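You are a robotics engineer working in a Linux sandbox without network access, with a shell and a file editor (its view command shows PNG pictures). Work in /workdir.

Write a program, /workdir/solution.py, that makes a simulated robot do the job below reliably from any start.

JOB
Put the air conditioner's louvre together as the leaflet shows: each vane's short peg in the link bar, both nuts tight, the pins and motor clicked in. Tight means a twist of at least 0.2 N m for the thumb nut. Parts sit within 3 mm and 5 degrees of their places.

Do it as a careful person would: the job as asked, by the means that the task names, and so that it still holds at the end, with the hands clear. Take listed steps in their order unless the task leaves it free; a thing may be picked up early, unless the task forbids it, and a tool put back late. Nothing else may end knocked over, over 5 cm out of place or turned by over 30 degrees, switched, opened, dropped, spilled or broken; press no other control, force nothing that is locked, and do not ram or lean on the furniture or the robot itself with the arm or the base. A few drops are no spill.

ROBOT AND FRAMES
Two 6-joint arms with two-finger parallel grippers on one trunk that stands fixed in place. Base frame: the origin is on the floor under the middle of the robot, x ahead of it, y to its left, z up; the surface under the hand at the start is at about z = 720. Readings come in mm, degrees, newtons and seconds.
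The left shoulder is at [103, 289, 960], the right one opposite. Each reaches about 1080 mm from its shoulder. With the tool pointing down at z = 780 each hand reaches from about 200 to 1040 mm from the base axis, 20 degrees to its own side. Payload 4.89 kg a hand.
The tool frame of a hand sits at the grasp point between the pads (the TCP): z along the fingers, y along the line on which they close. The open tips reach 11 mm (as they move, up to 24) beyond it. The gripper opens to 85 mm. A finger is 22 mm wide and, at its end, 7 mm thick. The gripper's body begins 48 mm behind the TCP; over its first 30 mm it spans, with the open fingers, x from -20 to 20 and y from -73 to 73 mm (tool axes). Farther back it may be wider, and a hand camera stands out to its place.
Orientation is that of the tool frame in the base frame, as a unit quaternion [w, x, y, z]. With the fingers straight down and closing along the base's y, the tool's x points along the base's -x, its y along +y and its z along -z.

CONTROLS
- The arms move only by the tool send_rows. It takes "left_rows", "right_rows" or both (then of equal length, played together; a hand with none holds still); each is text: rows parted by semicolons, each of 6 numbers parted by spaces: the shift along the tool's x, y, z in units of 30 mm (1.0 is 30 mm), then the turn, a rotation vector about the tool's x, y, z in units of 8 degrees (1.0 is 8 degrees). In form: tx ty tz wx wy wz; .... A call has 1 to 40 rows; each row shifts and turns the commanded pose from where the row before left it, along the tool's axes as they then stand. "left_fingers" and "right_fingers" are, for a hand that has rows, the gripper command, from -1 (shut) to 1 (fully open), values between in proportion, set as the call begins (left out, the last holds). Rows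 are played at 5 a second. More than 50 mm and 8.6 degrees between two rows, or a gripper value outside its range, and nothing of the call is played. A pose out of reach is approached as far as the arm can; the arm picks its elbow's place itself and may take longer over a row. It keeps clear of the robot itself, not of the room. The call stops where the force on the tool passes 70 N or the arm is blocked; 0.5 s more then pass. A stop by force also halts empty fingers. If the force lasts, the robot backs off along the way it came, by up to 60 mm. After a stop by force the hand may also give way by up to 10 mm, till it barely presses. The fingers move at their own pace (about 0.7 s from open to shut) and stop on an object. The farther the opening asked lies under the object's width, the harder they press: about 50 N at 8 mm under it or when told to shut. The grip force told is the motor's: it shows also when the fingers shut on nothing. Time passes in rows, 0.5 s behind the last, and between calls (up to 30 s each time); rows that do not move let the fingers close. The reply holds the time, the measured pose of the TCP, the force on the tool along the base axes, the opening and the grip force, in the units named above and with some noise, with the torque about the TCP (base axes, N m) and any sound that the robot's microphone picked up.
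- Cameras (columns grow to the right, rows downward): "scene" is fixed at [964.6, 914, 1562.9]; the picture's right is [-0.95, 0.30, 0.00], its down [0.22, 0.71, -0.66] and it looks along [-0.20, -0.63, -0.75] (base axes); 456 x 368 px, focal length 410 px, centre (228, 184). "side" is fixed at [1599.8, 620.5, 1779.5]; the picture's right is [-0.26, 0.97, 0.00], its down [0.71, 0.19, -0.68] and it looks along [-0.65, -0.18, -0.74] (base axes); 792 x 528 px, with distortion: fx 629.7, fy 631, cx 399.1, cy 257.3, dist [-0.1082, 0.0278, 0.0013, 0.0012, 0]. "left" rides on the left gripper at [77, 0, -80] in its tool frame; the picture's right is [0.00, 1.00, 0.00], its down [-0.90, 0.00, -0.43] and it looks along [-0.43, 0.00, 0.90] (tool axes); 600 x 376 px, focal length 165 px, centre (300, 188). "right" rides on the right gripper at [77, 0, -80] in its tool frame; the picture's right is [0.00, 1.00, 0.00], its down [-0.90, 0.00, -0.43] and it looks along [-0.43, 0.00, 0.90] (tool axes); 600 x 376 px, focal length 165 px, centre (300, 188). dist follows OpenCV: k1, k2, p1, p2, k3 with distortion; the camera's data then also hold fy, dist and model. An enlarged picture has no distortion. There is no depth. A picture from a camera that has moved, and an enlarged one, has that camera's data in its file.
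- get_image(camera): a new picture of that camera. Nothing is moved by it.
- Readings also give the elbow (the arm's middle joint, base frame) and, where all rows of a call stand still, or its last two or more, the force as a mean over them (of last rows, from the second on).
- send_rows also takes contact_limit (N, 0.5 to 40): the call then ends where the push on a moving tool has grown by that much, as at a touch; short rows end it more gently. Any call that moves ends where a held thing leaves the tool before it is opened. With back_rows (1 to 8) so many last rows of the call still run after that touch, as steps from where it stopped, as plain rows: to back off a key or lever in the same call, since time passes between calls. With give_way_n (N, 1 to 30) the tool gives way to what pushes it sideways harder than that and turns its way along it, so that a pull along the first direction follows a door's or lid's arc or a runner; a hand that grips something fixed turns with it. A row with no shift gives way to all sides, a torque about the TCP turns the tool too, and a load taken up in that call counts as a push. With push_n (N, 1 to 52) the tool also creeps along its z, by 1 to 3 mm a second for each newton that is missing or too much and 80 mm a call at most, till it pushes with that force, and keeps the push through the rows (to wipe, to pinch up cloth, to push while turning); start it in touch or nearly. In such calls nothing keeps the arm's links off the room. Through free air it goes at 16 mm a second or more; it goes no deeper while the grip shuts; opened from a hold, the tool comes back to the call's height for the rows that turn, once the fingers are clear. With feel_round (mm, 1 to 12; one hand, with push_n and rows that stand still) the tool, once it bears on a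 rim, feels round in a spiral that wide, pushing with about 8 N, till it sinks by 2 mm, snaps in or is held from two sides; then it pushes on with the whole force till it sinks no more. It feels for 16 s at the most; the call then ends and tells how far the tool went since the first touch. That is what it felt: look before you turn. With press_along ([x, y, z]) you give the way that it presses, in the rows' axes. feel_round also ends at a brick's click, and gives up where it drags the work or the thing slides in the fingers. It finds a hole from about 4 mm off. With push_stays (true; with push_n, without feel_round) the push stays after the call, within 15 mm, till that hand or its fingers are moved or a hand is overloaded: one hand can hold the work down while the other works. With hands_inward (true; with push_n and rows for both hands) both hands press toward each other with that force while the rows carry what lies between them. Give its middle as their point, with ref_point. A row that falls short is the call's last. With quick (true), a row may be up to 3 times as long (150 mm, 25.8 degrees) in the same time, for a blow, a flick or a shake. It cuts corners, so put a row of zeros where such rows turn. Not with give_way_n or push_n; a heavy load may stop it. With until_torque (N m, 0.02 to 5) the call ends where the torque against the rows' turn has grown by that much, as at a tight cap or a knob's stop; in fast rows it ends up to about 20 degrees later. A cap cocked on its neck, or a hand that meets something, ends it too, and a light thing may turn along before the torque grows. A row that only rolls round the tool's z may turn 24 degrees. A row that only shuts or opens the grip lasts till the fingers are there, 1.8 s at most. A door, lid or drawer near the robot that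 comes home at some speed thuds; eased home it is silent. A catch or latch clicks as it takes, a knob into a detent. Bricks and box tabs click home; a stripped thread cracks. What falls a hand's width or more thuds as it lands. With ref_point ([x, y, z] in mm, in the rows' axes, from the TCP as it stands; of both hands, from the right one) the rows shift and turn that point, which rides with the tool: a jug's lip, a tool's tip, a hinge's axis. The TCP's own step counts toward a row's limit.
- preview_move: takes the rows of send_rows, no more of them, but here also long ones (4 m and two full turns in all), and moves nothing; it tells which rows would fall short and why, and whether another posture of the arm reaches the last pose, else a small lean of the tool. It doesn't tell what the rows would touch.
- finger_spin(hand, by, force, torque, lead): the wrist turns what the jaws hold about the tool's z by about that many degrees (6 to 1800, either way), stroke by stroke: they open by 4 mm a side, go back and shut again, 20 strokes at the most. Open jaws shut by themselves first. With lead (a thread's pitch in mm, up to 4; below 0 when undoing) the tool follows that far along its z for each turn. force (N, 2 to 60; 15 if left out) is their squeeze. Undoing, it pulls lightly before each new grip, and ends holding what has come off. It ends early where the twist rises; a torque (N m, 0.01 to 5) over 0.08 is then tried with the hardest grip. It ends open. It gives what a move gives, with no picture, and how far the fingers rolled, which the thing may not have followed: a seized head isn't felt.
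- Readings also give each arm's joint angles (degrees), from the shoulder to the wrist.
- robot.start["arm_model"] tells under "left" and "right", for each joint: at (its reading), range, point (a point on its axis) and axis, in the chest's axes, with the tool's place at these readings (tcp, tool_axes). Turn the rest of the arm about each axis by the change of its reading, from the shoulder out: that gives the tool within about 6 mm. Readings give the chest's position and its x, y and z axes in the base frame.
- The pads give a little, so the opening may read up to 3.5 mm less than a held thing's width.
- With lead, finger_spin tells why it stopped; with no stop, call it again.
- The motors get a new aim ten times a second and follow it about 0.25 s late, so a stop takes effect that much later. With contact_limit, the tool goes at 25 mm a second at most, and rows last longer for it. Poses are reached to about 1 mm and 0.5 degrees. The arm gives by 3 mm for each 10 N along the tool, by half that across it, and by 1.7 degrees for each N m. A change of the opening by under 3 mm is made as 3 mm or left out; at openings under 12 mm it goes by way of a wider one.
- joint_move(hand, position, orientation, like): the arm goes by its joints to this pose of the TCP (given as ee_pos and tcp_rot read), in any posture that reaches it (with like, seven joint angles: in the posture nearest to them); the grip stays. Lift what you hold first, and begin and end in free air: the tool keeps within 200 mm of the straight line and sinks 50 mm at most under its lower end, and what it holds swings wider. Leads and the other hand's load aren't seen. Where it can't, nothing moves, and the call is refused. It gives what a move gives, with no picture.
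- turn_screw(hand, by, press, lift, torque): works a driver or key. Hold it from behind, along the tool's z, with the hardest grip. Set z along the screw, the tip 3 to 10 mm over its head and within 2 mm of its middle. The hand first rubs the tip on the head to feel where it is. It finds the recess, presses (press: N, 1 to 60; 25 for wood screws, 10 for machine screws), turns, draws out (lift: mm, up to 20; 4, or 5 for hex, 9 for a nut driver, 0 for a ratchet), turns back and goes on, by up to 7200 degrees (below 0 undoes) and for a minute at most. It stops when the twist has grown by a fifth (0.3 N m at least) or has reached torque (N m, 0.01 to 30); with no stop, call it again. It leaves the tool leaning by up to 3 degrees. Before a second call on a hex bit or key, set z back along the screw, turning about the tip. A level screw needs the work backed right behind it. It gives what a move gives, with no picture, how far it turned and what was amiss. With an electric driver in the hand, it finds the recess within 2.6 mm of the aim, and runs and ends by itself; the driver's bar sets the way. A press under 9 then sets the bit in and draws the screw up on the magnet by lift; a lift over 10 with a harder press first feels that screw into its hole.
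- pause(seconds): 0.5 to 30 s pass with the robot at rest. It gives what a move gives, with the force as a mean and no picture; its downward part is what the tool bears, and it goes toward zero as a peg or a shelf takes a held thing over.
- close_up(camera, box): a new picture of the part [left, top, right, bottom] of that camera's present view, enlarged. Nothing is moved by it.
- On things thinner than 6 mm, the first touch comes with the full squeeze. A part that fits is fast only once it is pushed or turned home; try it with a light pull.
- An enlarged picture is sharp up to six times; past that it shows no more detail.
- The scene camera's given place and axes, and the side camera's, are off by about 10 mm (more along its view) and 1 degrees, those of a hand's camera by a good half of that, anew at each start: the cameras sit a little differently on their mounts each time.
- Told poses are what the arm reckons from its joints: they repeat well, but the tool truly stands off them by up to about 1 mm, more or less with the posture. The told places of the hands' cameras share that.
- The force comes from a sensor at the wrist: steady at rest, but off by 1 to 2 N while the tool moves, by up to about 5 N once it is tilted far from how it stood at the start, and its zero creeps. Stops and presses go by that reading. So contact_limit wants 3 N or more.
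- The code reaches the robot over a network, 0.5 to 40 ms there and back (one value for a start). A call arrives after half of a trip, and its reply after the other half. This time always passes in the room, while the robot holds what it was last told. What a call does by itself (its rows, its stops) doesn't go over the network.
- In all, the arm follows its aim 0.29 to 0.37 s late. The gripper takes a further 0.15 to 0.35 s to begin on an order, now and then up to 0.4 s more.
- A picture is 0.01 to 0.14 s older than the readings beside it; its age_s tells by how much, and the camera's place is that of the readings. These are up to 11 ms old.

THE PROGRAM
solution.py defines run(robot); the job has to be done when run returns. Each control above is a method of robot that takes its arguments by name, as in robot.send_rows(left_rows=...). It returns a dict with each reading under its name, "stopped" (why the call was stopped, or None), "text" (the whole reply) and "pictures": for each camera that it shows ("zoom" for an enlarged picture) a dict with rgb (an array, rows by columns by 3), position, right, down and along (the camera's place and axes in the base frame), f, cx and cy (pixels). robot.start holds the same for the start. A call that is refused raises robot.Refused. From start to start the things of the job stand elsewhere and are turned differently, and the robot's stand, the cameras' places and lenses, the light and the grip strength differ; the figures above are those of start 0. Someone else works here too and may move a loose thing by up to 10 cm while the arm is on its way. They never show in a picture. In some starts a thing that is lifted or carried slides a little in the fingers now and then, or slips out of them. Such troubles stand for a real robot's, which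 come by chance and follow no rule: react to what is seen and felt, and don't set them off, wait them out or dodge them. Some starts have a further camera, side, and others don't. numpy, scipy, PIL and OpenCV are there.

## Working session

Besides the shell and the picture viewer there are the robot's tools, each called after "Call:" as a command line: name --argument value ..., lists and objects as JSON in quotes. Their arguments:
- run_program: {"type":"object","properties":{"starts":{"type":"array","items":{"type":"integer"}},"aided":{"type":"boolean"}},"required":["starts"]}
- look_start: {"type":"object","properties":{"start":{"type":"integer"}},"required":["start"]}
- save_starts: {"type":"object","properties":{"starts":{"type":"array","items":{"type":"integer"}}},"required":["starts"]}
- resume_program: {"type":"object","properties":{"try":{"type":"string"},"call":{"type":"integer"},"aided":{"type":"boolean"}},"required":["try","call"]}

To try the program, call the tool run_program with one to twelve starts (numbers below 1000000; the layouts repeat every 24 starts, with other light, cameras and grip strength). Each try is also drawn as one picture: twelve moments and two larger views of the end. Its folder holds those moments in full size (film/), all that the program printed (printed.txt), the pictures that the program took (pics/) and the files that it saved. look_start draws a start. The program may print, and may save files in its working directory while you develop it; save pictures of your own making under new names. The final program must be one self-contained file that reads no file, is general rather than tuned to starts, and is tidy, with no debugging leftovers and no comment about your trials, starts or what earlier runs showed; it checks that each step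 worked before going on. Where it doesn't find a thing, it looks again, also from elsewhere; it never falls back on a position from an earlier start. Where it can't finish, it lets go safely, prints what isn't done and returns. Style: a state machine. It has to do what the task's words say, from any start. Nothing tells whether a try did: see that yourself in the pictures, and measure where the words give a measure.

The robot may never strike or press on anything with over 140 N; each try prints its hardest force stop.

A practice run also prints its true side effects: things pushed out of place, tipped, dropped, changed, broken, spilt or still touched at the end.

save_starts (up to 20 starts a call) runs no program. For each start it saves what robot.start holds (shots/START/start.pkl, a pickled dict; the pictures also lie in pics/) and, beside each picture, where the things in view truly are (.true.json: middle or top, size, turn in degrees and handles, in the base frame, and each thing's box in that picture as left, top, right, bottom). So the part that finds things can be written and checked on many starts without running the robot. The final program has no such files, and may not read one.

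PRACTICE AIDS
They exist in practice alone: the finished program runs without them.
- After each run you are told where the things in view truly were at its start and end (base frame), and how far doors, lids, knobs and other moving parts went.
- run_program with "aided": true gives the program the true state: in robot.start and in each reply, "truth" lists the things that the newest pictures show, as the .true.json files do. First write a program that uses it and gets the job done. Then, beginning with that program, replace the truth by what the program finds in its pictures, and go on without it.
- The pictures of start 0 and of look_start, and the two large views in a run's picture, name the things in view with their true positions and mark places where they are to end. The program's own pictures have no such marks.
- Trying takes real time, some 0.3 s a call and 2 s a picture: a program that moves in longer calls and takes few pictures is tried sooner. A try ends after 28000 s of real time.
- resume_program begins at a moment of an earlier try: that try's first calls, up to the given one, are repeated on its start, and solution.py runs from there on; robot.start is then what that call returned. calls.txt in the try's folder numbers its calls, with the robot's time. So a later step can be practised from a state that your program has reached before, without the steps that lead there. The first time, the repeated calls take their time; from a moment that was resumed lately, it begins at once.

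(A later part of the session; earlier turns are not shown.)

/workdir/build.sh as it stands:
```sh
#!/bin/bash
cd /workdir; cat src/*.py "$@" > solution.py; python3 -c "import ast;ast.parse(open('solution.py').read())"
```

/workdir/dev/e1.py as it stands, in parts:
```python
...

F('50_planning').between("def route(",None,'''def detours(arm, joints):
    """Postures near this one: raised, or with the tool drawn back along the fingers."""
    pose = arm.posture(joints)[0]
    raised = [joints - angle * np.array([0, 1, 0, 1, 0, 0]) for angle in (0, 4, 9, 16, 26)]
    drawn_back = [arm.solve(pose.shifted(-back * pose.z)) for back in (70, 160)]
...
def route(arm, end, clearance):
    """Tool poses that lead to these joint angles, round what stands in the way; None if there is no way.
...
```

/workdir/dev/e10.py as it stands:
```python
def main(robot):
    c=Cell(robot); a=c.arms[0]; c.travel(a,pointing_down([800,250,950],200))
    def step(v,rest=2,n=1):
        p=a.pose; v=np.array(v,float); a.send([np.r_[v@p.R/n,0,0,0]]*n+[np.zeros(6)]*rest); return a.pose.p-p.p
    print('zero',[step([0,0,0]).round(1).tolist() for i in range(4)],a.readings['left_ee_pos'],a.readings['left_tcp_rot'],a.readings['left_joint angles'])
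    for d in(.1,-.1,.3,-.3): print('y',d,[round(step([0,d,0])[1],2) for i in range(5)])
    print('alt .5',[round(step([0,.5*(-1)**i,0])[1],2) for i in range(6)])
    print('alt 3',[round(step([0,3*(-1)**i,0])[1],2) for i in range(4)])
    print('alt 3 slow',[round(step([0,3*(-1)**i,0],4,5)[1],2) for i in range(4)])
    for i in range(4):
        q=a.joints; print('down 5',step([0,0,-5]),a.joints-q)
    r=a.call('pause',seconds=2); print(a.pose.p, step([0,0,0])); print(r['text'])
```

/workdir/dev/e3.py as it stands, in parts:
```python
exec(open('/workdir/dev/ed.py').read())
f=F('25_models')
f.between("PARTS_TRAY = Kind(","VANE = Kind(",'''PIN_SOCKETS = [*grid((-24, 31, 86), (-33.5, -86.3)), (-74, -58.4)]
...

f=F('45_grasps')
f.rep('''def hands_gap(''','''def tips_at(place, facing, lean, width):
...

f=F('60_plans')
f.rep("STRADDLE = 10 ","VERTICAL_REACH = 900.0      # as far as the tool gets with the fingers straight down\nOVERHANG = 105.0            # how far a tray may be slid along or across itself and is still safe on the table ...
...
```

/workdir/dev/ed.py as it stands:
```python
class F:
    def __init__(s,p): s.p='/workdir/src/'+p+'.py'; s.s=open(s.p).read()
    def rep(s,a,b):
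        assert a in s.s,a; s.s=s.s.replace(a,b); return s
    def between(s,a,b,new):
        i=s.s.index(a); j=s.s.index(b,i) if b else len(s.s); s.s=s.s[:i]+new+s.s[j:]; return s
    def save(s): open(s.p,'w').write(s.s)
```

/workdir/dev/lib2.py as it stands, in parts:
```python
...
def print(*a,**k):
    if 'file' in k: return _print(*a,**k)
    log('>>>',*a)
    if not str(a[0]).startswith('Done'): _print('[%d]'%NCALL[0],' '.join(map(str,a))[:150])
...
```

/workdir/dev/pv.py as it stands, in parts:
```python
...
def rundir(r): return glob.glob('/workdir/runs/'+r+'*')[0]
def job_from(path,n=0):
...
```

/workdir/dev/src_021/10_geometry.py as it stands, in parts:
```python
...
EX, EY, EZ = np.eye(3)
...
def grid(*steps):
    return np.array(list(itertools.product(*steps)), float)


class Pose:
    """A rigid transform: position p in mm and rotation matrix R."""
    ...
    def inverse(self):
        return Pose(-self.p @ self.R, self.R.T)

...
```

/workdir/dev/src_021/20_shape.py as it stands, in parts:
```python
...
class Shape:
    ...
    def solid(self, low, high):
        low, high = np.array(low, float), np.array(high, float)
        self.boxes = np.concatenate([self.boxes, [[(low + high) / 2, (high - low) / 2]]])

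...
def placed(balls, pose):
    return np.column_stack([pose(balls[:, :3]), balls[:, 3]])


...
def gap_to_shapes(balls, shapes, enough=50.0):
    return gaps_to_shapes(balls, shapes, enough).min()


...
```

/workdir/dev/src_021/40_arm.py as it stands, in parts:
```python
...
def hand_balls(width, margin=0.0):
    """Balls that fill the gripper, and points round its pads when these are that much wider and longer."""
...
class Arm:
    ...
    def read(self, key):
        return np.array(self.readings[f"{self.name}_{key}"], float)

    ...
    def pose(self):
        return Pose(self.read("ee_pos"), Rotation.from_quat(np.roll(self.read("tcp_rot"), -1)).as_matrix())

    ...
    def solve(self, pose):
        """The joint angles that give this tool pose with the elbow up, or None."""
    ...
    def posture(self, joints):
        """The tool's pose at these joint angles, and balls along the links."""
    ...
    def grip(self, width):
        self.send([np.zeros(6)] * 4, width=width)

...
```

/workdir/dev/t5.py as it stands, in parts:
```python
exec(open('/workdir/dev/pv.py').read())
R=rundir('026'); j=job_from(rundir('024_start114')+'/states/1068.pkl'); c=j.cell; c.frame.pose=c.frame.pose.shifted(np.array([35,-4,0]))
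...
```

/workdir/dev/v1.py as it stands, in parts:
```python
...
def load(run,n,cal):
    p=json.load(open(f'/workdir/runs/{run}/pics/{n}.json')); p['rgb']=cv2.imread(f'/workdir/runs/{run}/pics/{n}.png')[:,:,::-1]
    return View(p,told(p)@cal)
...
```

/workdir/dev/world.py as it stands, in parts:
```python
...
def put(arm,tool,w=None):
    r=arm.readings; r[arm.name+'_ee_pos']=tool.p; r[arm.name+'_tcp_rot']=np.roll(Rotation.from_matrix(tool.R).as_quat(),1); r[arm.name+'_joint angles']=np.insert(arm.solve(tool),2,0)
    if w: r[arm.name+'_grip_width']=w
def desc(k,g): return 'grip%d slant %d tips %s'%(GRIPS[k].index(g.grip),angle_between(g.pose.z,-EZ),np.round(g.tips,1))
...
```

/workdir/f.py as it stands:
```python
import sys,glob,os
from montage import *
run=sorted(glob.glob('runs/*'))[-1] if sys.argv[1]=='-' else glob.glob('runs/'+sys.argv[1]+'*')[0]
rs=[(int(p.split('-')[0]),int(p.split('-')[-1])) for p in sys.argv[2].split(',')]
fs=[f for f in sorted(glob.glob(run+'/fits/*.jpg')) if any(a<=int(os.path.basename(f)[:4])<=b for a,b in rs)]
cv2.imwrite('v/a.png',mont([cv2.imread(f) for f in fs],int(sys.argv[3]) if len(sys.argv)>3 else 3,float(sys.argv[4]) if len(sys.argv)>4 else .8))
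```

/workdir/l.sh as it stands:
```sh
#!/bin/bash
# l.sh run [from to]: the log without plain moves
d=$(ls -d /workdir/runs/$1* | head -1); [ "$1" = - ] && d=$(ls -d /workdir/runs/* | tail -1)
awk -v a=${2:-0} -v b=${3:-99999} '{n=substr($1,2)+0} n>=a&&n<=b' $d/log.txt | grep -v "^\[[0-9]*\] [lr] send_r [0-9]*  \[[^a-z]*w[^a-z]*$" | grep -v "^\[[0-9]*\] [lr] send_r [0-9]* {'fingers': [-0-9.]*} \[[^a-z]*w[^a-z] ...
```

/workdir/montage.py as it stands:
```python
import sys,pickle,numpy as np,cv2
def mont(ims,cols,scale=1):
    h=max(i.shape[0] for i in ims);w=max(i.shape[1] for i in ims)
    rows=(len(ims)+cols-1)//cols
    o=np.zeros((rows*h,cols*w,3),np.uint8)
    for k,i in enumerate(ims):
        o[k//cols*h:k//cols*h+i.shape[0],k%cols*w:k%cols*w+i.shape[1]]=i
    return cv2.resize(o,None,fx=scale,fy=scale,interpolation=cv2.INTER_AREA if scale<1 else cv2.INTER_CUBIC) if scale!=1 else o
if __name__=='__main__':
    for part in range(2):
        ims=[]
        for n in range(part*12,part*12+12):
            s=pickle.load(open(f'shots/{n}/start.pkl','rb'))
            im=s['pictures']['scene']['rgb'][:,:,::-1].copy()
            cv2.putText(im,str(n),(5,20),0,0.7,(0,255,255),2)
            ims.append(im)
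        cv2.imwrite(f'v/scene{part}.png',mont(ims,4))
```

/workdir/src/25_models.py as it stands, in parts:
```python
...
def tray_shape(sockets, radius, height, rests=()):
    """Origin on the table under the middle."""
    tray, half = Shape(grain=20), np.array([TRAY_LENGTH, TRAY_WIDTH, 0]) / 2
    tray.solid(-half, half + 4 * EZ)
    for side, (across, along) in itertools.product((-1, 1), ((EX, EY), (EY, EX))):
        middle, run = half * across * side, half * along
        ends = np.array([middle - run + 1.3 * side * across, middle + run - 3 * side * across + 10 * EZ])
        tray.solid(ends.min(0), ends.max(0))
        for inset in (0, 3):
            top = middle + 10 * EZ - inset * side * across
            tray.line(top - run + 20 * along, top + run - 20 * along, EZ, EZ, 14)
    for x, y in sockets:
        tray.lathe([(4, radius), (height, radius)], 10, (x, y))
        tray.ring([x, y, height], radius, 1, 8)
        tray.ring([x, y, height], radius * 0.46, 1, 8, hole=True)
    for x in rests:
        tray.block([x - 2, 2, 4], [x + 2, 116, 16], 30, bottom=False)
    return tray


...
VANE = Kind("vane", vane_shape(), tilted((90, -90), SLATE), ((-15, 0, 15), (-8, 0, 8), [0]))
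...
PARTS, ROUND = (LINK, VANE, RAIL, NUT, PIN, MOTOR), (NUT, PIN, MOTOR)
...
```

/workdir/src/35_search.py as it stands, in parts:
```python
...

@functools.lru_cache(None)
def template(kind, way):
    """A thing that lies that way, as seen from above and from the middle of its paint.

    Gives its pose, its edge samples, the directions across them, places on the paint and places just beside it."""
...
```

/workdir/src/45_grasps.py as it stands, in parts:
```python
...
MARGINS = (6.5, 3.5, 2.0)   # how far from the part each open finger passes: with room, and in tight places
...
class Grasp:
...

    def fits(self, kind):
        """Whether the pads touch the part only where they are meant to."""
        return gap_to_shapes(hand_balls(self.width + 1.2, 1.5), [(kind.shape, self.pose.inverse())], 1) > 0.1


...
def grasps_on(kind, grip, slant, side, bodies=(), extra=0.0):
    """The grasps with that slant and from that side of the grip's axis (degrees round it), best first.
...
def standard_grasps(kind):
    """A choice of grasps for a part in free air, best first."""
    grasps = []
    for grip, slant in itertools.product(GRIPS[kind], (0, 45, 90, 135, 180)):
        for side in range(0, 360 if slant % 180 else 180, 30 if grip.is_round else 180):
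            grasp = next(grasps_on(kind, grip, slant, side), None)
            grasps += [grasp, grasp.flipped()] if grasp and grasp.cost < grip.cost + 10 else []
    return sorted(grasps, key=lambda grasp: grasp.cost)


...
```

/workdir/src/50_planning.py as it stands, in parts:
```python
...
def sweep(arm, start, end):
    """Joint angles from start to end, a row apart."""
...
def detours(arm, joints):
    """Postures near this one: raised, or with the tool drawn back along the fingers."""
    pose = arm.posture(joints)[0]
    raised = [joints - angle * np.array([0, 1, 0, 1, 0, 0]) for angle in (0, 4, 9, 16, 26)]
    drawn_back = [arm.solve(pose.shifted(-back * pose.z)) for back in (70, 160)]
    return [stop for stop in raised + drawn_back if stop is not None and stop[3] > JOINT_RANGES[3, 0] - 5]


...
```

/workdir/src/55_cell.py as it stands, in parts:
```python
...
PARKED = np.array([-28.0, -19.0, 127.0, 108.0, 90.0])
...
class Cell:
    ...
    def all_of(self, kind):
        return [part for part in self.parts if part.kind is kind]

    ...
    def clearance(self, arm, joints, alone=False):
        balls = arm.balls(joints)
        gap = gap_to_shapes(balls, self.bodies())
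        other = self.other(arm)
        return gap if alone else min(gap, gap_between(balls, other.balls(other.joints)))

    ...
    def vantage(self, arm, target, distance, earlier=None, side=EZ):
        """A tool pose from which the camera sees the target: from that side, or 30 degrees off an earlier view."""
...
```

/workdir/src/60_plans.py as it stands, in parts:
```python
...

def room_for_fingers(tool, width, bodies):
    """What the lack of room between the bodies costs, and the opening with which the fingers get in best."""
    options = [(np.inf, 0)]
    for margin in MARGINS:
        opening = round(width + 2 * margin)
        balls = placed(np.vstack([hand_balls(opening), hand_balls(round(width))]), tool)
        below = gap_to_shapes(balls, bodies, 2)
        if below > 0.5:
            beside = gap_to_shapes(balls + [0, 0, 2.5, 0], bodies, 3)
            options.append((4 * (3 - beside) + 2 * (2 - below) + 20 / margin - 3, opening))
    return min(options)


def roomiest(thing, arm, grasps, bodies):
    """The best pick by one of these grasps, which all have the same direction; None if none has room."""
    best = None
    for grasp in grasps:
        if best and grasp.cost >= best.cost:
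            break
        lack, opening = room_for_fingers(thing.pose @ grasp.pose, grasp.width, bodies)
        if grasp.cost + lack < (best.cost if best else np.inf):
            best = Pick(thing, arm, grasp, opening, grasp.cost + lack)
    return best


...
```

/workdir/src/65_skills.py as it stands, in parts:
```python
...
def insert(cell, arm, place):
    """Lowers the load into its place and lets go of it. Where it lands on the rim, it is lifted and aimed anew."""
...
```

```bash
cd /workdir; cat > dev/t6.py <<'EOF'
exec(open('/workdir/dev/pv.py').read())
R=rundir('025_start104'); j=job_from(R+'/states/417.pkl',104); c=j.cell
V=pickle.load(open(R+'/survey_417.pkl','rb')); L,Rt=c.arms
def put(a,P,w):
    a.readings[a.name+'_ee_pos']=P.p; a.readings[a.name+'_tcp_rot']=np.roll(Rotation.from_matrix(P.R).as_quat(),1); a.readings[a.name+'_joint angles']=np.insert(a.solve(P),2,0); a.readings[a.name+'_grip_width']=w; a.aim=P
put(L,Pose(*V[-1]['tool']),27.7); put(Rt,Rt.posture(np.r_[PARKED,0])[0],47.5)
t=c.all_of(VANE)[0].middle; P=c.vantage(L,t,270); q=L.solve(P); print(L.joints,q,P.p,c.clearance(L,L.joints),c.clearance(L,q))
print([round(c.clearance(L,x)) for x in sweep(L,L.joints,q)])
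print(route(L,q,functools.partial(c.clearance,L)) is not None)
for e in (L.joints,q,(q+L.joints)/2):
    print([(np.round(s),round(c.clearance(L,s))) for s in detours(L,e)])
EOF
./build.sh; python3 dev/t6.py
```

```text
[-45.81 -26.29 123.72  93.8   81.43  67.63] [  0.33  57.11  41.34 106.98  85.93 154.63] [938.4  263.71 909.21] 50.0 50.0
[50, 50, 50, 50, 30, 19, 19, 21, 25, 31, 40, 50, 50, 50, 50, 50, 50, 50, 50, 50]
False
[(array([-46., -26., 124.,  94.,  81.,  68.]), 50), (array([-46., -30., 124.,  90.,  81.,  68.]), 50), (array([-46., -35., 124.,  85.,  81.,  68.]), 50), (array([-46., -42., 124.,  78.,  81.,  68.]), 50), (array([-46., -52., 124.,  68.,  81.,  68.]), 50), (array([-48., -27., 114.,  83.,  82.,  66.]), 50), (array([-50., -25.,  99.,  70.,  82.,  63.]), 50)]
[(array([  0.,  57.,  41., 107.,  86., 155.]), 50), (array([  0.,  53.,  41., 103.,  86., 155.]), 50), (array([  0.,  48.,  41.,  98.,  86., 155.]), 50), (array([  0.,  41.,  41.,  91.,  86., 155.]), 5), (array([  0.,  31.,  41.,  81.,  86., 155.]), -89), (array([ -0.,  53.,  38., 100.,  86., 154.]), 50), (array([ -0.,  52.,  29.,  89.,  86., 154.]), 45)]
[(array([-23.,  15.,  83., 100.,  84., 111.]), 31), (array([-23.,  11.,  83.,  96.,  84., 111.]), -3), (array([-23.,   6.,  83.,  91.,  84., 111.]), -43), (array([-23.,  -1.,  83.,  84.,  84., 111.]), -64), (array([-23., -11.,  83.,  74.,  84., 111.]), 13), (array([-23.,  14.,  74.,  90.,  84., 110.]), -38), (array([-24.,  15.,  59.,  77.,  84., 109.]), -85)]
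```

```bash
cd /workdir; cat > /tmp/e.py <<'EOF'
exec(open('/workdir/dev/ed.py').read())
F('50_planning').rep('"""Postures near this one: raised, or with','"""Postures near this one: raised, lowered, or with').rep('for angle in (0, 4, 9, 16, 26)]','for angle in (0, 4, 9, 16, 26, -4, -9)]').save()
F('45_grasps').between('    def fits(self, kind):','\n\n@functools.lru_cache(None)\ndef pad_places','''    def fits(self, kind, margin=0.6):
        """Whether the fingers keep clear of the part while each is still that far from the grip."""
        return gap_to_shapes(hand_balls(self.width + 2 * margin, 1.5), [(kind.shape, self.pose.inverse())], 1) > 0.1
''').rep('''            grasp = next(grasps_on(kind, grip, slant, side), None)
''','''            grasp = next((grasp for grasp in grasps_on(kind, grip, slant, side) if grasp.fits(kind, MARGINS[0])), None)
''').save()
F('60_plans').between('def room_for_fingers','def roomiest','''def room_for_fingers(thing, grasp, bodies):
    """What the lack of room between the bodies costs, and the opening with which the fingers get in best."""
    options = [(np.inf, 0)]
    for margin in MARGINS:
        opening = round(grasp.width + 2 * margin)
        balls = placed(np.vstack([hand_balls(opening), hand_balls(round(grasp.width))]), thing.pose @ grasp.pose)
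        below = gap_to_shapes(balls, bodies, 2)
        if below > 0.5 and grasp.fits(thing.kind, margin):
            beside = gap_to_shapes(balls + [0, 0, 2.5, 0], bodies, 3)
            options.append((4 * (3 - beside) + 2 * (2 - below) + 20 / margin - 3, opening))
    return min(options)


''').rep('room_for_fingers(thing.pose @ grasp.pose, grasp.width, bodies)','room_for_fingers(thing, grasp, bodies)').save()
F('25_models').rep('''    for x, y in sockets:
''','''    for corner in half * grid((-1, 1), (-1, 1), [0]):       # the rim is rounded there
        ends = np.array([corner, corner - 7 * np.sign(corner) + 10 * EZ])
        tray.solid(ends.min(0), ends.max(0))
    for x, y in sockets:
''').save()
EOF
cat > dev/t7.py <<'EOF'
exec(open('/workdir/dev/world.py').read())
print({k.name:len(standard_grasps(k)) for k in PARTS})
EOF
python3 dev/t7.py; python3 /tmp/e.py; ./build.sh; python3 dev/t7.py; python3 dev/t6.py | sed -n 3p; grep -n "room_for_fingers" dev/*.py src/*.py | cut -c1-80; head -20 dev/b1.py dev/b2.py dev/b3.py | cut -c1-160
```

```text
{'link bar': 38, 'vane': 170, 'top rail': 28, 'thumb nut': 144, 'pin': 168, 'motor': 168}
{'link bar': 38, 'vane': 156, 'top rail': 28, 'thumb nut': 144, 'pin': 168, 'motor': 168}
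True
src/60_plans.py:34:def room_for_fingers(thing, grasp, bodies):
src/60_plans.py:53:        lack, opening = room_for_fingers(thing, grasp, bodies
==> dev/b1.py <==
exec(open('/workdir/dev/bench.py').read())
def one(n):
    c=Cell(Mock(n)); t=time.process_time()
    try: c.take_stock(sviews(n),[720,130])
    except Setback as e: return '%d %s'%(n,e)
    pickle.dump([(t.kind.name,t.pose.p,t.pose.R,t.support) for t in (c.frame,*c.trays,*c.parts)],open('/tmp/stock%d.pkl'%n,'wb'))
    o='%d cpu%d fr %s q%d tr %s '%(n,time.process_time()-t,ferr(c.frame.pose,n),c.frame.support*100,','.join('%d'%(100*t.support) for t in c.trays))
    for k in (LINK,RAIL,VANE,NUT,PIN,MOTOR):
        o+=k.name.split()[-1][:2]+':'+','.join('%d%s'%(100*t.support,'' if k in(PIN,MOTOR) or err(t,n) else '!') for t in c.all_of(k))+' '
    return o
with Pool(2) as p:
    for l in p.map(one,range(72,96)): print(l)

==> dev/b2.py <==
exec(open('/workdir/dev/bench.py').read())
def one(n):
    V=sviews(n); plan=plan_view(V,[720,130],(1000,1250),2.5); o='%d '%n; t=time.process_time()
    for k in (frame_after(0),PARTS_TRAY,VANE_TRAY):
        S=sorted((settle(k,p,V) for p in likely_poses(k,plan,5)),key=lambda s:-s.support)
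        o+='%d,%d,%.1f q'%(*S[0].pose.p[:2],bearing(S[0].pose.x))+','.join('%d'%(100*s.support) for s in S[:3])+' | '
    return o+'cpu %d'%(time.process_time()-t)
with Pool(2) as p:
    for l in p.map(one,range(72,96)): print(l)

==> dev/b3.py <==
exec(open('/workdir/dev/bench.py').read())
def one(n):
    if not iviews(n): return n,None,None
    best=[]
    for at,V in iviews(n)[:6]:
        for v in V:
            best+=[(t,V) for t in guesses({MOTOR:5},plan_view([v],at,[280,280],0.8),V)]
    best.sort(key=lambda e:-e[0].support); t,V=best[0]
    other=max([s.support for s,_ in best if np.linalg.norm(s.middle-t.middle)>25]+[0])
    ims=[]
    for v in V:
        c=v.project(t.middle).astype(int); im=draw(v,[t.body],2); im=np.pad(im,((200,200),(200,200),(0,0)))[2*c[1]+130:2*c[1]+270,2*c[0]+130:2*c[0]+270].copy()
        ims.append(im if im.shape[:2]==(140,140) else np.zeros((140,140,3),np.uint8))
    im=np.hstack(ims); cv2.putText(im,'%d q%d t%d o%d'%(n,t.support*100,angle_between(t.pose.z,EZ),other*100),(2,14),0,.5,(0,255,255),1)
    return n,im,(t.pose.p,t.pose.R)
with Pool(2) as p: R=p.map(one,range(72,96))
pickle.dump({n:P for n,_,P in R},open('dev/motors.pkl','wb'))
cv2.imwrite('v/a.png',mont([im for _,im,_ in R if im is not None],5,1))
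```

```bash
cd /workdir; ./build.sh dev/lib2.py
```

```text
(no output)
```

Call:
run_program --starts '[100,102,103,105]'

```text
start 100: the program ran to its end; ended at 2277 s after 934 calls; force stops 0; side effects: none; picture: runs/028_start100/film.png
truly, at the start (base frame, mm): louvre frame middle [750.0, 214.0, 805.0], turned -9.0 degrees; link bar middle [506.0, -12.0, 748.0], turned 128.0 degrees; louvre vane middle [863.0, 404.0, 741.0], turned -36.0 degrees; louvre vane middle [979.0, 574.0, 733.0], turned -135.0 degrees; louvre vane middle [982.0, 388.0, 739.0], turned 126.0 degrees; louvre vane middle [884.0, 344.0, 730.0], turned 38.0 degrees; louvre vane middle [1016.0, 308.0, 734.0], turned 168.0 degrees; louvre vane middle [831.0, 438.0, 730.0], turned -95.0 degrees; louvre vane middle [939.0, 516.0, 732.0], turned 94.0 degrees; top rail middle [569.0, 25.0, 741.0], turned -45.0 degrees; thumb nut middle [481.0, -160.0, 734.0], turned 42.0 degrees; thumb nut middle [412.0, -92.0, 734.0], turned -32.0 degrees; pivot pin middle [371.0, -89.0, 727.0], turned -114.0 degrees; pivot pin middle [514.0, -128.0, 731.0], turned 66.0 degrees; pivot pin middle [385.0, -7.0, 731.0], turned 75.0 degrees; pivot pin middle [630.0, 41.0, 727.0], turned 119.0 degrees
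truly, at the end (base frame, mm): louvre frame middle [754.0, 213.0, 805.0], turned -10.0 degrees; link bar middle [756.0, 231.0, 748.0], turned -10.0 degrees; louvre vane middle [654.0, 235.0, 797.0], turned -8.0 degrees; louvre vane middle [754.0, 218.0, 797.0], turned -10.0 degrees; louvre vane middle [821.0, 206.0, 797.0], turned -8.0 degrees; louvre vane middle [788.0, 212.0, 797.0], turned -8.0 degrees; louvre vane middle [855.0, 200.0, 797.0], turned -8.0 degrees; louvre vane middle [687.0, 229.0, 797.0], turned -10.0 degrees; louvre vane middle [721.0, 223.0, 797.0], turned -9.0 degrees; top rail middle [754.0, 213.0, 873.0], turned -10.0 degrees; thumb nut middle [619.0, 236.0, 888.0], turned 0.0 degrees; thumb nut middle [889.0, 189.0, 888.0], turned -62.0 degrees; pivot pin middle [854.0, 196.0, 874.0], turned 66.0 degrees; pivot pin middle [687.0, 225.0, 875.0], turned -178.0 degrees; pivot pin middle [653.0, 230.0, 874.0], turned -176.0 degrees; pivot pin middle [787.0, 207.0, 874.0], turned 140.0 degrees
[407] Setback: the top rail did not go in
[919] swings 2.2 0.7 3.6 0.3 1.1 1.3 1.8
[933] swings 2.1 0.8 1.0 -0.2 1.5 0.7 1.2
[934] The louvre is together.

start 102: the program ran to its end; ended at 2201 s after 897 calls; force stops 0; side effects: none; picture: runs/028_start102/film.png
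truly, at the start (base frame, mm): louvre frame middle [726.0, 146.0, 805.0], turned 106.0 degrees; link bar middle [523.0, -21.0, 748.0], turned -45.0 degrees; louvre vane middle [885.0, 371.0, 733.0], turned 156.0 degrees; louvre vane middle [962.0, 304.0, 737.0], turned -31.0 degrees; louvre vane middle [800.0, 482.0, 734.0], turned 131.0 degrees; louvre vane middle [1018.0, 363.0, 738.0], turned 170.0 degrees; louvre vane middle [902.0, 536.0, 732.0], turned 158.0 degrees; louvre vane middle [964.0, 569.0, 734.0], turned 41.0 degrees; louvre vane middle [1070.0, 471.0, 731.0], turned -139.0 degrees; top rail middle [569.0, 25.0, 741.0], turned -45.0 degrees; thumb nut middle [438.0, 1.0, 734.0], turned -37.0 degrees; thumb nut middle [295.0, -15.0, 731.0], turned 168.0 degrees; pivot pin middle [528.0, -107.0, 731.0], turned 110.0 degrees; pivot pin middle [437.0, -112.0, 731.0], turned -14.0 degrees; pivot pin middle [363.0, 63.0, 727.0], turned 161.0 degrees; pivot pin middle [401.0, -14.0, 731.0], turned 3.0 degrees
truly, at the end (base frame, mm): louvre frame middle [726.0, 147.0, 805.0], turned 106.0 degrees; link bar middle [708.0, 141.0, 748.0], turned 106.0 degrees; louvre vane middle [721.0, 145.0, 797.0], turned 107.0 degrees; louvre vane middle [702.0, 210.0, 797.0], turned 106.0 degrees; louvre vane middle [749.0, 47.0, 797.0], turned 107.0 degrees; louvre vane middle [693.0, 243.0, 797.0], turned 107.0 degrees; louvre vane middle [740.0, 80.0, 797.0], turned 108.0 degrees; louvre vane middle [730.0, 112.0, 797.0], turned 107.0 degrees; louvre vane middle [712.0, 178.0, 797.0], turned 107.0 degrees; top rail middle [726.0, 147.0, 873.0], turned -74.0 degrees; thumb nut middle [688.0, 278.0, 888.0], turned 169.0 degrees; thumb nut middle [763.0, 15.0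, 888.0], turned -141.0 degrees; pivot pin middle [754.0, 49.0, 874.0], turned 91.0 degrees; pivot pin middle [716.0, 180.0, 875.0], turned 99.0 degrees; pivot pin middle [697.0, 245.0, 874.0], turned 3.0 degrees; pivot pin middle [744.0, 82.0, 874.0], turned -58.0 degrees
[374] Setback: the vane is not seen in the left hand
[384] Setback: the fingers did not get hold of the vane
[389] Setback: the vane is not seen in the left hand
[896] swings 1.4 1.7 1.2 1.2 0.5 0.9 1.0
[897] The louvre is together.

start 103: the program ran to its end; ended at 2054 s after 811 calls; force stops 0; side effects: none; picture: runs/028_start103/film.png
truly, at the start (base frame, mm): louvre frame middle [783.0, 204.0, 805.0], turned 109.0 degrees; link bar middle [525.0, -15.0, 748.0], turned -46.0 degrees; louvre vane middle [1011.0, 542.0, 733.0], turned -135.0 degrees; louvre vane middle [990.0, 387.0, 734.0], turned 19.0 degrees; louvre vane middle [857.0, 422.0, 738.0], turned 32.0 degrees; louvre vane middle [808.0, 432.0, 733.0], turned -135.0 degrees; louvre vane middle [875.0, 361.0, 730.0], turned -147.0 degrees; louvre vane middle [940.0, 572.0, 733.0], turned 45.0 degrees; louvre vane middle [1082.0, 444.0, 733.0], turned 45.0 degrees; top rail middle [572.0, 31.0, 741.0], turned -46.0 degrees; thumb nut middle [331.0, -5.0, 734.0], turned -93.0 degrees; thumb nut middle [359.0, -75.0, 730.0], turned -128.0 degrees; pivot pin middle [378.0, -25.0, 731.0], turned 77.0 degrees; pivot pin middle [553.0, -86.0, 731.0], turned 69.0 degrees; pivot pin middle [414.0, -46.0, 731.0], turned -89.0 degrees; pivot pin middle [417.0, 116.0, 733.0], turned 123.0 degrees
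truly, at the end (base frame, mm): louvre frame middle [784.0, 205.0, 805.0], turned 109.0 degrees; link bar middle [767.0, 198.0, 748.0], turned 109.0 degrees; louvre vane middle [746.0, 300.0, 797.0], turned 110.0 degrees; louvre vane middle [758.0, 267.0, 797.0], turned 110.0 degrees; louvre vane middle [813.0, 107.0, 797.0], turned 111.0 degrees; louvre vane middle [802.0, 139.0, 797.0], turned 109.0 degrees; louvre vane middle [779.0, 203.0, 797.0], turned 109.0 degrees; louvre vane middle [791.0, 171.0, 797.0], turned 110.0 degrees; louvre vane middle [769.0, 235.0, 797.0], turned 110.0 degrees; top rail middle [784.0, 205.0, 873.0], turned -71.0 degrees; thumb nut middle [828.0, 75.0, 888.0], turned -149.0 degrees; thumb nut middle [739.0, 334.0, 888.0], turned -66.0 degrees; pivot pin middle [818.0, 108.0, 874.0], turned 101.0 degrees; pivot pin middle [751.0, 301.0, 874.0], turned 121.0 degrees; pivot pin middle [762.0, 269.0, 874.0], turned 99.0 degrees; pivot pin middle [807.0, 140.0, 874.0], turned 98.0 degrees
[810] swings 1.9 0.9 1.7 -0.3 0.4 1.0 1.8
[811] The louvre is together.

start 105: the program ran to its end; ended at 2279 s after 927 calls; force stops 0; side effects: none; picture: runs/028_start105/film.png
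truly, at the start (base frame, mm): louvre frame middle [738.0, 246.0, 805.0], turned -76.0 degrees; link bar middle [502.0, 72.0, 748.0], turned -44.0 degrees; louvre vane middle [807.0, 385.0, 730.0], turned 153.0 degrees; louvre vane middle [871.0, 513.0, 737.0], turned -173.0 degrees; louvre vane middle [987.0, 600.0, 733.0], turned 42.0 degrees; louvre vane middle [857.0, 516.0, 730.0], turned 105.0 degrees; louvre vane middle [887.0, 373.0, 734.0], turned 41.0 degrees; louvre vane middle [938.0, 429.0, 737.0], turned 132.0 degrees; louvre vane middle [998.0, 379.0, 730.0], turned 155.0 degrees; top rail middle [569.0, 95.0, 741.0], turned -45.0 degrees; thumb nut middle [410.0, 186.0, 731.0], turned -176.0 degrees; thumb nut middle [460.0, 7.0, 734.0], turned -7.0 degrees; pivot pin middle [322.0, 103.0, 727.0], turned -125.0 degrees; pivot pin middle [533.0, -11.0, 731.0], turned 148.0 degrees; pivot pin middle [354.0, -16.0, 727.0], turned -122.0 degrees; pivot pin middle [487.0, 255.0, 727.0], turned 79.0 degrees
truly, at the end (base frame, mm): louvre frame middle [738.0, 247.0, 805.0], turned -76.0 degrees; link bar middle [756.0, 251.0, 748.0], turned 104.0 degrees; louvre vane middle [725.0, 314.0, 797.0], turned -76.0 degrees; louvre vane middle [734.0, 280.0, 797.0], turned -76.0 degrees; louvre vane middle [759.0, 181.0, 797.0], turned -77.0 degrees; louvre vane middle [742.0, 248.0, 797.0], turned -76.0 degrees; louvre vane middle [717.0, 346.0, 797.0], turned -77.0 degrees; louvre vane middle [750.0, 215.0, 797.0], turned -76.0 degrees; louvre vane middle [767.0, 148.0, 797.0], turned -77.0 degrees; top rail middle [738.0, 247.0, 873.0], turned -76.0 degrees; thumb nut middle [705.0, 379.0, 888.0], turned 137.0 degrees; thumb nut middle [771.0, 114.0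, 888.0], turned -160.0 degrees; pivot pin middle [754.0, 181.0, 874.0], turned 42.0 degrees; pivot pin middle [763.0, 148.0, 874.0], turned 105.0 degrees; pivot pin middle [729.0, 280.0, 874.0], turned -65.0 degrees; pivot pin middle [712.0, 346.0, 875.0], turned -177.0 degrees
[334] Setback: the fingers did not get down to the vane
[365] Setback: the fingers did not get down to the vane
[374] Setback: the fingers did not get down to the vane
[704] Setback: the right arm did not arrive: stopped in row 9 (right hand): the held thing left the tool; the commanded pose is now the measured one
[913] swings -1.3 0.2 -0.2 0.9 -0.1 -1.0 -1.0
[926] swings -1.2 0.3 -0.2 -0.3 -0.1 -0.8 -0.7
[927] The louvre is together.
```

```bash
cd /workdir; for s in 100 102 103 105; do echo "== $s"; grep -c snap runs/028_start$s/log.txt; grep -h "thud\|crack\|CRASH\|wall" runs/028_start$s/log.txt | cut -c1-200; done; ls runs/028_start100/film; W=170 ./l.sh 028_start100 385 415
```

```text
== 100
7
[934] wall 4425 cpu 270
== 102
7
[897] wall 4225 cpu 305
== 103
7
[811] wall 4043 cpu 245
== 105
7
[927] wall 4236 cpu 342
00_0s.png
01_75s.png
02_131s.png
03_207s.png
04_351s.png
05_499s.png
06_771s.png
07_1030s.png
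08_1300s.png
09_1602s.png
10_1889s.png
11_2277s.png
[385] fit locate_load top rail q0.98 d [-0.03 0.05 -0.06] [0.13 -0.75 0.02]
[387] l send_r 1 {cl: 5.0} [753.4 214.2 912.8] w34.0 F [0. 0.6 -1.6] 
[389] l send_r 15 {cl: 12} [755.2 213. 909.3] w34.0 F [1. 1. 1.1] STOP row 6 touch; the comman 
[390] fit locate_load top rail q0.97 d [-0.52 -0.02 0.68] [-0.31 0.08 -0.02]
[392] l send_r 1 {cl: 5.0} [755. 212.9 911.8] w34.0 F [-0.1 0.6 -1.4] 
[394] l send_r 14 {cl: 12} [752.2 213.8 898.8] w34.0 F [-0.1 0.9 -0.2] STOP row 11 touch; the comma 
[395] fit locate_load top rail q0.95 d [0.18 -0.04 -0.59] [0.29 -4.1 0.02]
[397] l send_r 4 {cl: 5.0} [751.8 214. 910.9] w34.0 F [0.1 0.9 -1.4] 
[399] l send_r 14 {cl: 12} [754.1 214.8 898.3] w34.0 F [-0.2 0.5 0.7] STOP row 11 touch; the comma 
[400] fit locate_load top rail q0.93 d [-0.03 -0.06 -0.03] [0.28 -4.08 0.09]
[402] l send_r 4 {cl: 5.0} [754.4 214.8 911.4] w34.0 F [-0.2 0.8 -1.7] 
[404] l send_r 14 {cl: 12} [754.9 212.3 897.7] w34.0 F [0.2 1. -1.4] STOP row 12 touch; the comma 
[405] fit locate_load top rail q0.96 d [-0.04 -0.11 -0.22] [0.51 -4.23 0.19]
[405] fit frame frame q0.94 d [0.3 0.98 0.01] [0. -0. -0.5]
[407] l send_r 4 {cl: 5.0} [755.3 212.3 910.6] w34.0 F [-0.2 1. -2. ] 
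[407] >>> Setback: the top rail did not go in
[407] == recover step 8 t849 left grip0 slant 17 tips [1.5 -0.4 -4.1]
[409] l send_r 13 {cl: 5.0} [755.3 213.2 960.7] w34.0 F [-0.1 1. -2.1] 
[409] == carry step 8 t854 left grip0 slant 17 tips [1.5 -0.4 -4.1]
[411] fit locate_load top rail q0.84 d [-0.01 0.04 0.04] [1.16 -0.04 0.3 ]
[413] fit locate_load top rail q0.91 d [1.98 0.28 -0.07] [-0.05 -1.65 0.18]
[415] r send_r 10 {cl: 4.0} [491.7 -47.9 917.4] w46.8 F [-2.2 -2.7 0. ] 
```

View /workdir/runs/028_start100/film.png

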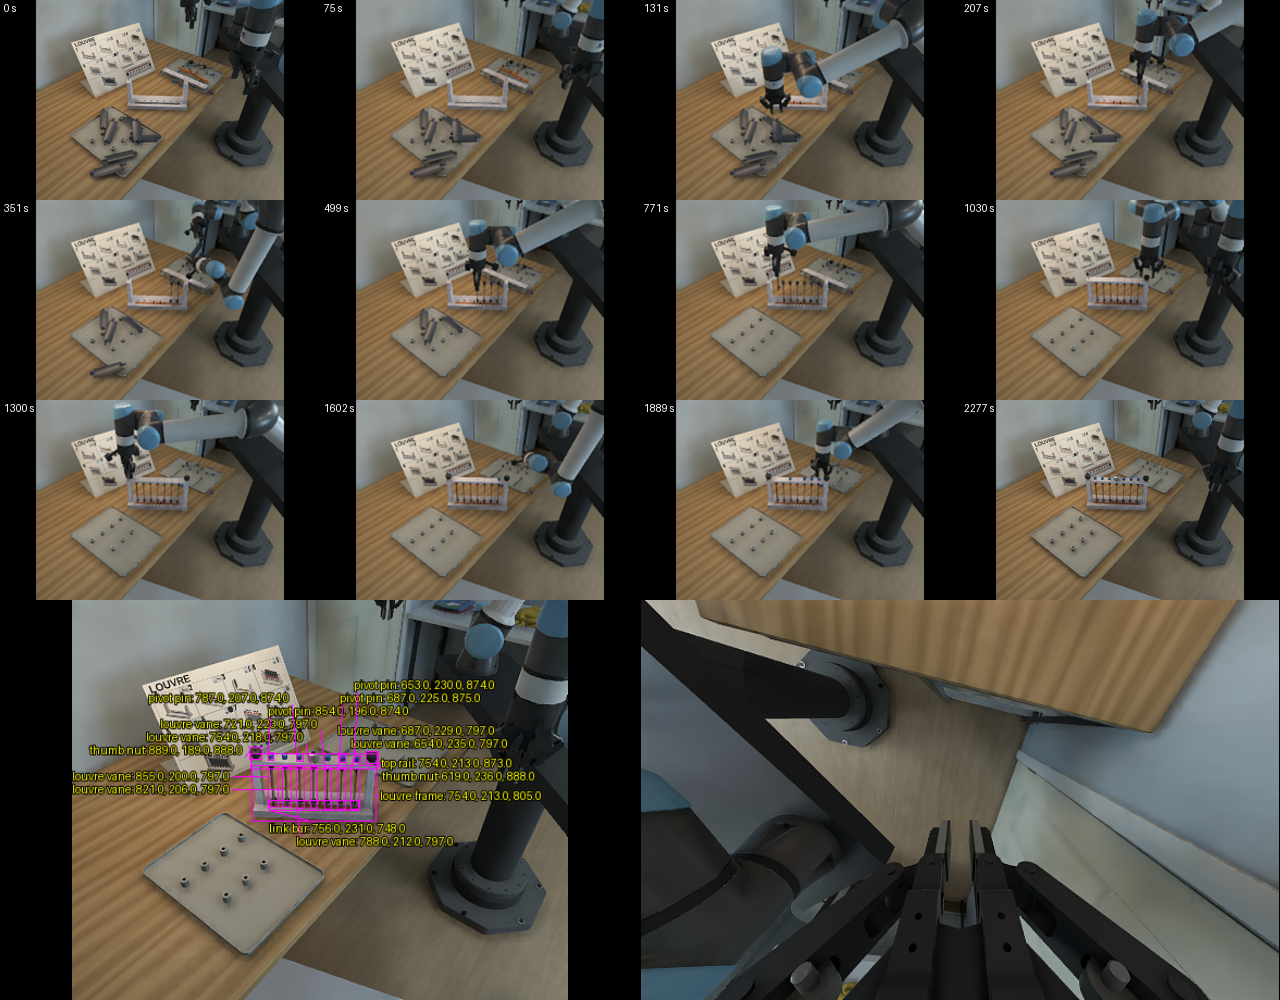

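```bash
cd /workdir; W=170 ./l.sh 028_start100 370 405; echo; W=150 ./l.sh 028_start100 425 460 | grep -v "fit locate"; python3 f.py 028_start100 381-395 3 0.7
```

```text
[371] l send_r 5 {cl: 20} [569. 23.8 776.2] w34.0 F [-0.3 0.6 -1.4] 
[373] fit locate_load top rail q0.95 d [-0.29 -0.2 -0.06] [-0.78 0.07 0.01]
[373] == carry step 8 t806 left grip0 slant 0 tips [-0.3 0.2 -3.6]
[373] == fit step 8 t806 left grip0 slant 0 tips [-0.3 0.2 -3.6]
[375] fit locate_load top rail q0.97 d [0.02 -0.17 -0.03] [0.47 -0. 0.06]
[375] fit frame frame q0.94 d [0.2 0.1 0.03] [0. -0. -0.09]
[377] fit locate_load top rail q0.97 d [-0.04 -0.02 -0.01] [0.17 -0. 0.01]
[377] fit frame frame q0.90 d [-0.77 -1.39 -0.08] [0.01 -0. 0.75]
[379] l send_r 15 {cl: 12} [751.4 214. 899.1] w34.0 F [-0.3 0. 0. ] STOP row 12 touch; the comma 
[380] fit locate_load top rail q0.95 d [0.03 -0.02 0.06] [0.42 -4. 0.42]
[382] l send_r 4 {cl: 5.0} [751.3 213.7 911.7] w34.0 F [-0.1 0.8 -1.5] 
[384] l send_r 15 {cl: 12} [753.1 214. 908.4] w34.0 F [0.2 1.1 -1.3] STOP row 7 touch; the comman 
[385] fit locate_load top rail q0.98 d [-0.03 0.05 -0.06] [0.13 -0.75 0.02]
[387] l send_r 1 {cl: 5.0} [753.4 214.2 912.8] w34.0 F [0. 0.6 -1.6] 
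[389] l send_r 15 {cl: 12} [755.2 213. 909.3] w34.0 F [1. 1. 1.1] STOP row 6 touch; the comman 
[390] fit locate_load top rail q0.97 d [-0.52 -0.02 0.68] [-0.31 0.08 -0.02]
[392] l send_r 1 {cl: 5.0} [755. 212.9 911.8] w34.0 F [-0.1 0.6 -1.4] 
[394] l send_r 14 {cl: 12} [752.2 213.8 898.8] w34.0 F [-0.1 0.9 -0.2] STOP row 11 touch; the comma 
[395] fit locate_load top rail q0.95 d [0.18 -0.04 -0.59] [0.29 -4.1 0.02]
[397] l send_r 4 {cl: 5.0} [751.8 214. 910.9] w34.0 F [0.1 0.9 -1.4] 
[399] l send_r 14 {cl: 12} [754.1 214.8 898.3] w34.0 F [-0.2 0.5 0.7] STOP row 11 touch; the comma 
[400] fit locate_load top rail q0.93 d [-0.03 -0.06 -0.03] [0.28 -4.08 0.09]
[402] l send_r 4 {cl: 5.0} [754.4 214.8 911.4] w34.0 F [-0.2 0.8 -1.7] 
[404] l send_r 14 {cl: 12} [754.9 212.3 897.7] w34.0 F [0.2 1. -1.4] STOP row 12 touch; the comma 
[405] fit locate_load top rail q0.96 d [-0.04 -0.11 -0.22] [0.51 -4.23 0.19]
[405] fit frame frame q0.94 d [0.3 0.98 0.01] [0. -0. -0.5]

[426] l send_r 10 {cl: 4.0} [508.7 -14.7 861.3] w47.2 F [-1.1 -0.5 -1. ] 
[431] == carry step 8 t905 left grip0 slant 0 tips [-0.3 -0.1 -3. ]
[431] == fit step 8 t905 left grip0 slant 0 tips [-0.3 -0.1 -3. ]
[433] fit frame frame q0.94 d [-0.07 -0.47 -0.02] [0.01 -0. 0.22]
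[435] fit frame frame q0.92 d [0.12 0.1 -0.04] [0. -0. -0.12]
[437] l send_r 14 {cl: 12} [751.3 212.9 888.1] w34.0 F [-1.3 2. 8.5] 
[440] == check step 8 t921
[441] fit frame frame q0.96 d [-1.19 -0.47 -0.06] [-0. 0. -0.32]
[441] fit fitted top rail q0.91 d [1.57 0.21 0.23] [0.06 -0.14 0.11]
[441] >>> Done: top rail (9 of 18)
[441] == plan step 9 t921
[441] == choose step 9 t921
[446] inspected [411.96 -93.15 731.75] nut 411,-92,733/2 q94; nut 481,-159,733/3 q96
[446] pick right grip0 slant 0 tips [0. 0. 9.7] lean 3 open 40 cost 17 [481.35 -159.03 733.56] cpu 5.4
[446] == take step 9 t930
[448] fit pick_up thumb nut q0.98 d [0.35 0.29 -0.11] [-1.29 2.69 -0.03]
[450] r send_r 10 {cl: 4.0} [478.7 -160.1 757.6] w39.2 F [-1.5 0.1 1. ] 
[452] r send_r 5 {cl: 20} [479.3 -160.1 777.8] w26.8 F [-1.8 0.1 0.1] 
[454] == carry step 9 t951 right grip0 slant 3 tips [-0.5 -1. 10.5]
[454] == fit step 9 t951 right grip0 slant 3 tips [-0.5 -1. 10.5]
[456] fit frame frame q0.86 d [-1.02 0.64 0.19] [-0. 0.01 0.1 ]
[458] fit frame frame q0.87 d [0.15 0.28 0.24] [-0. 0. 0.12]
[460] r send_r 9 {cl: 12} [611.8 236.8 917.4] w26.8 F [-1.9 0.2 2. ] STOP row 9 touch; the comma 
```

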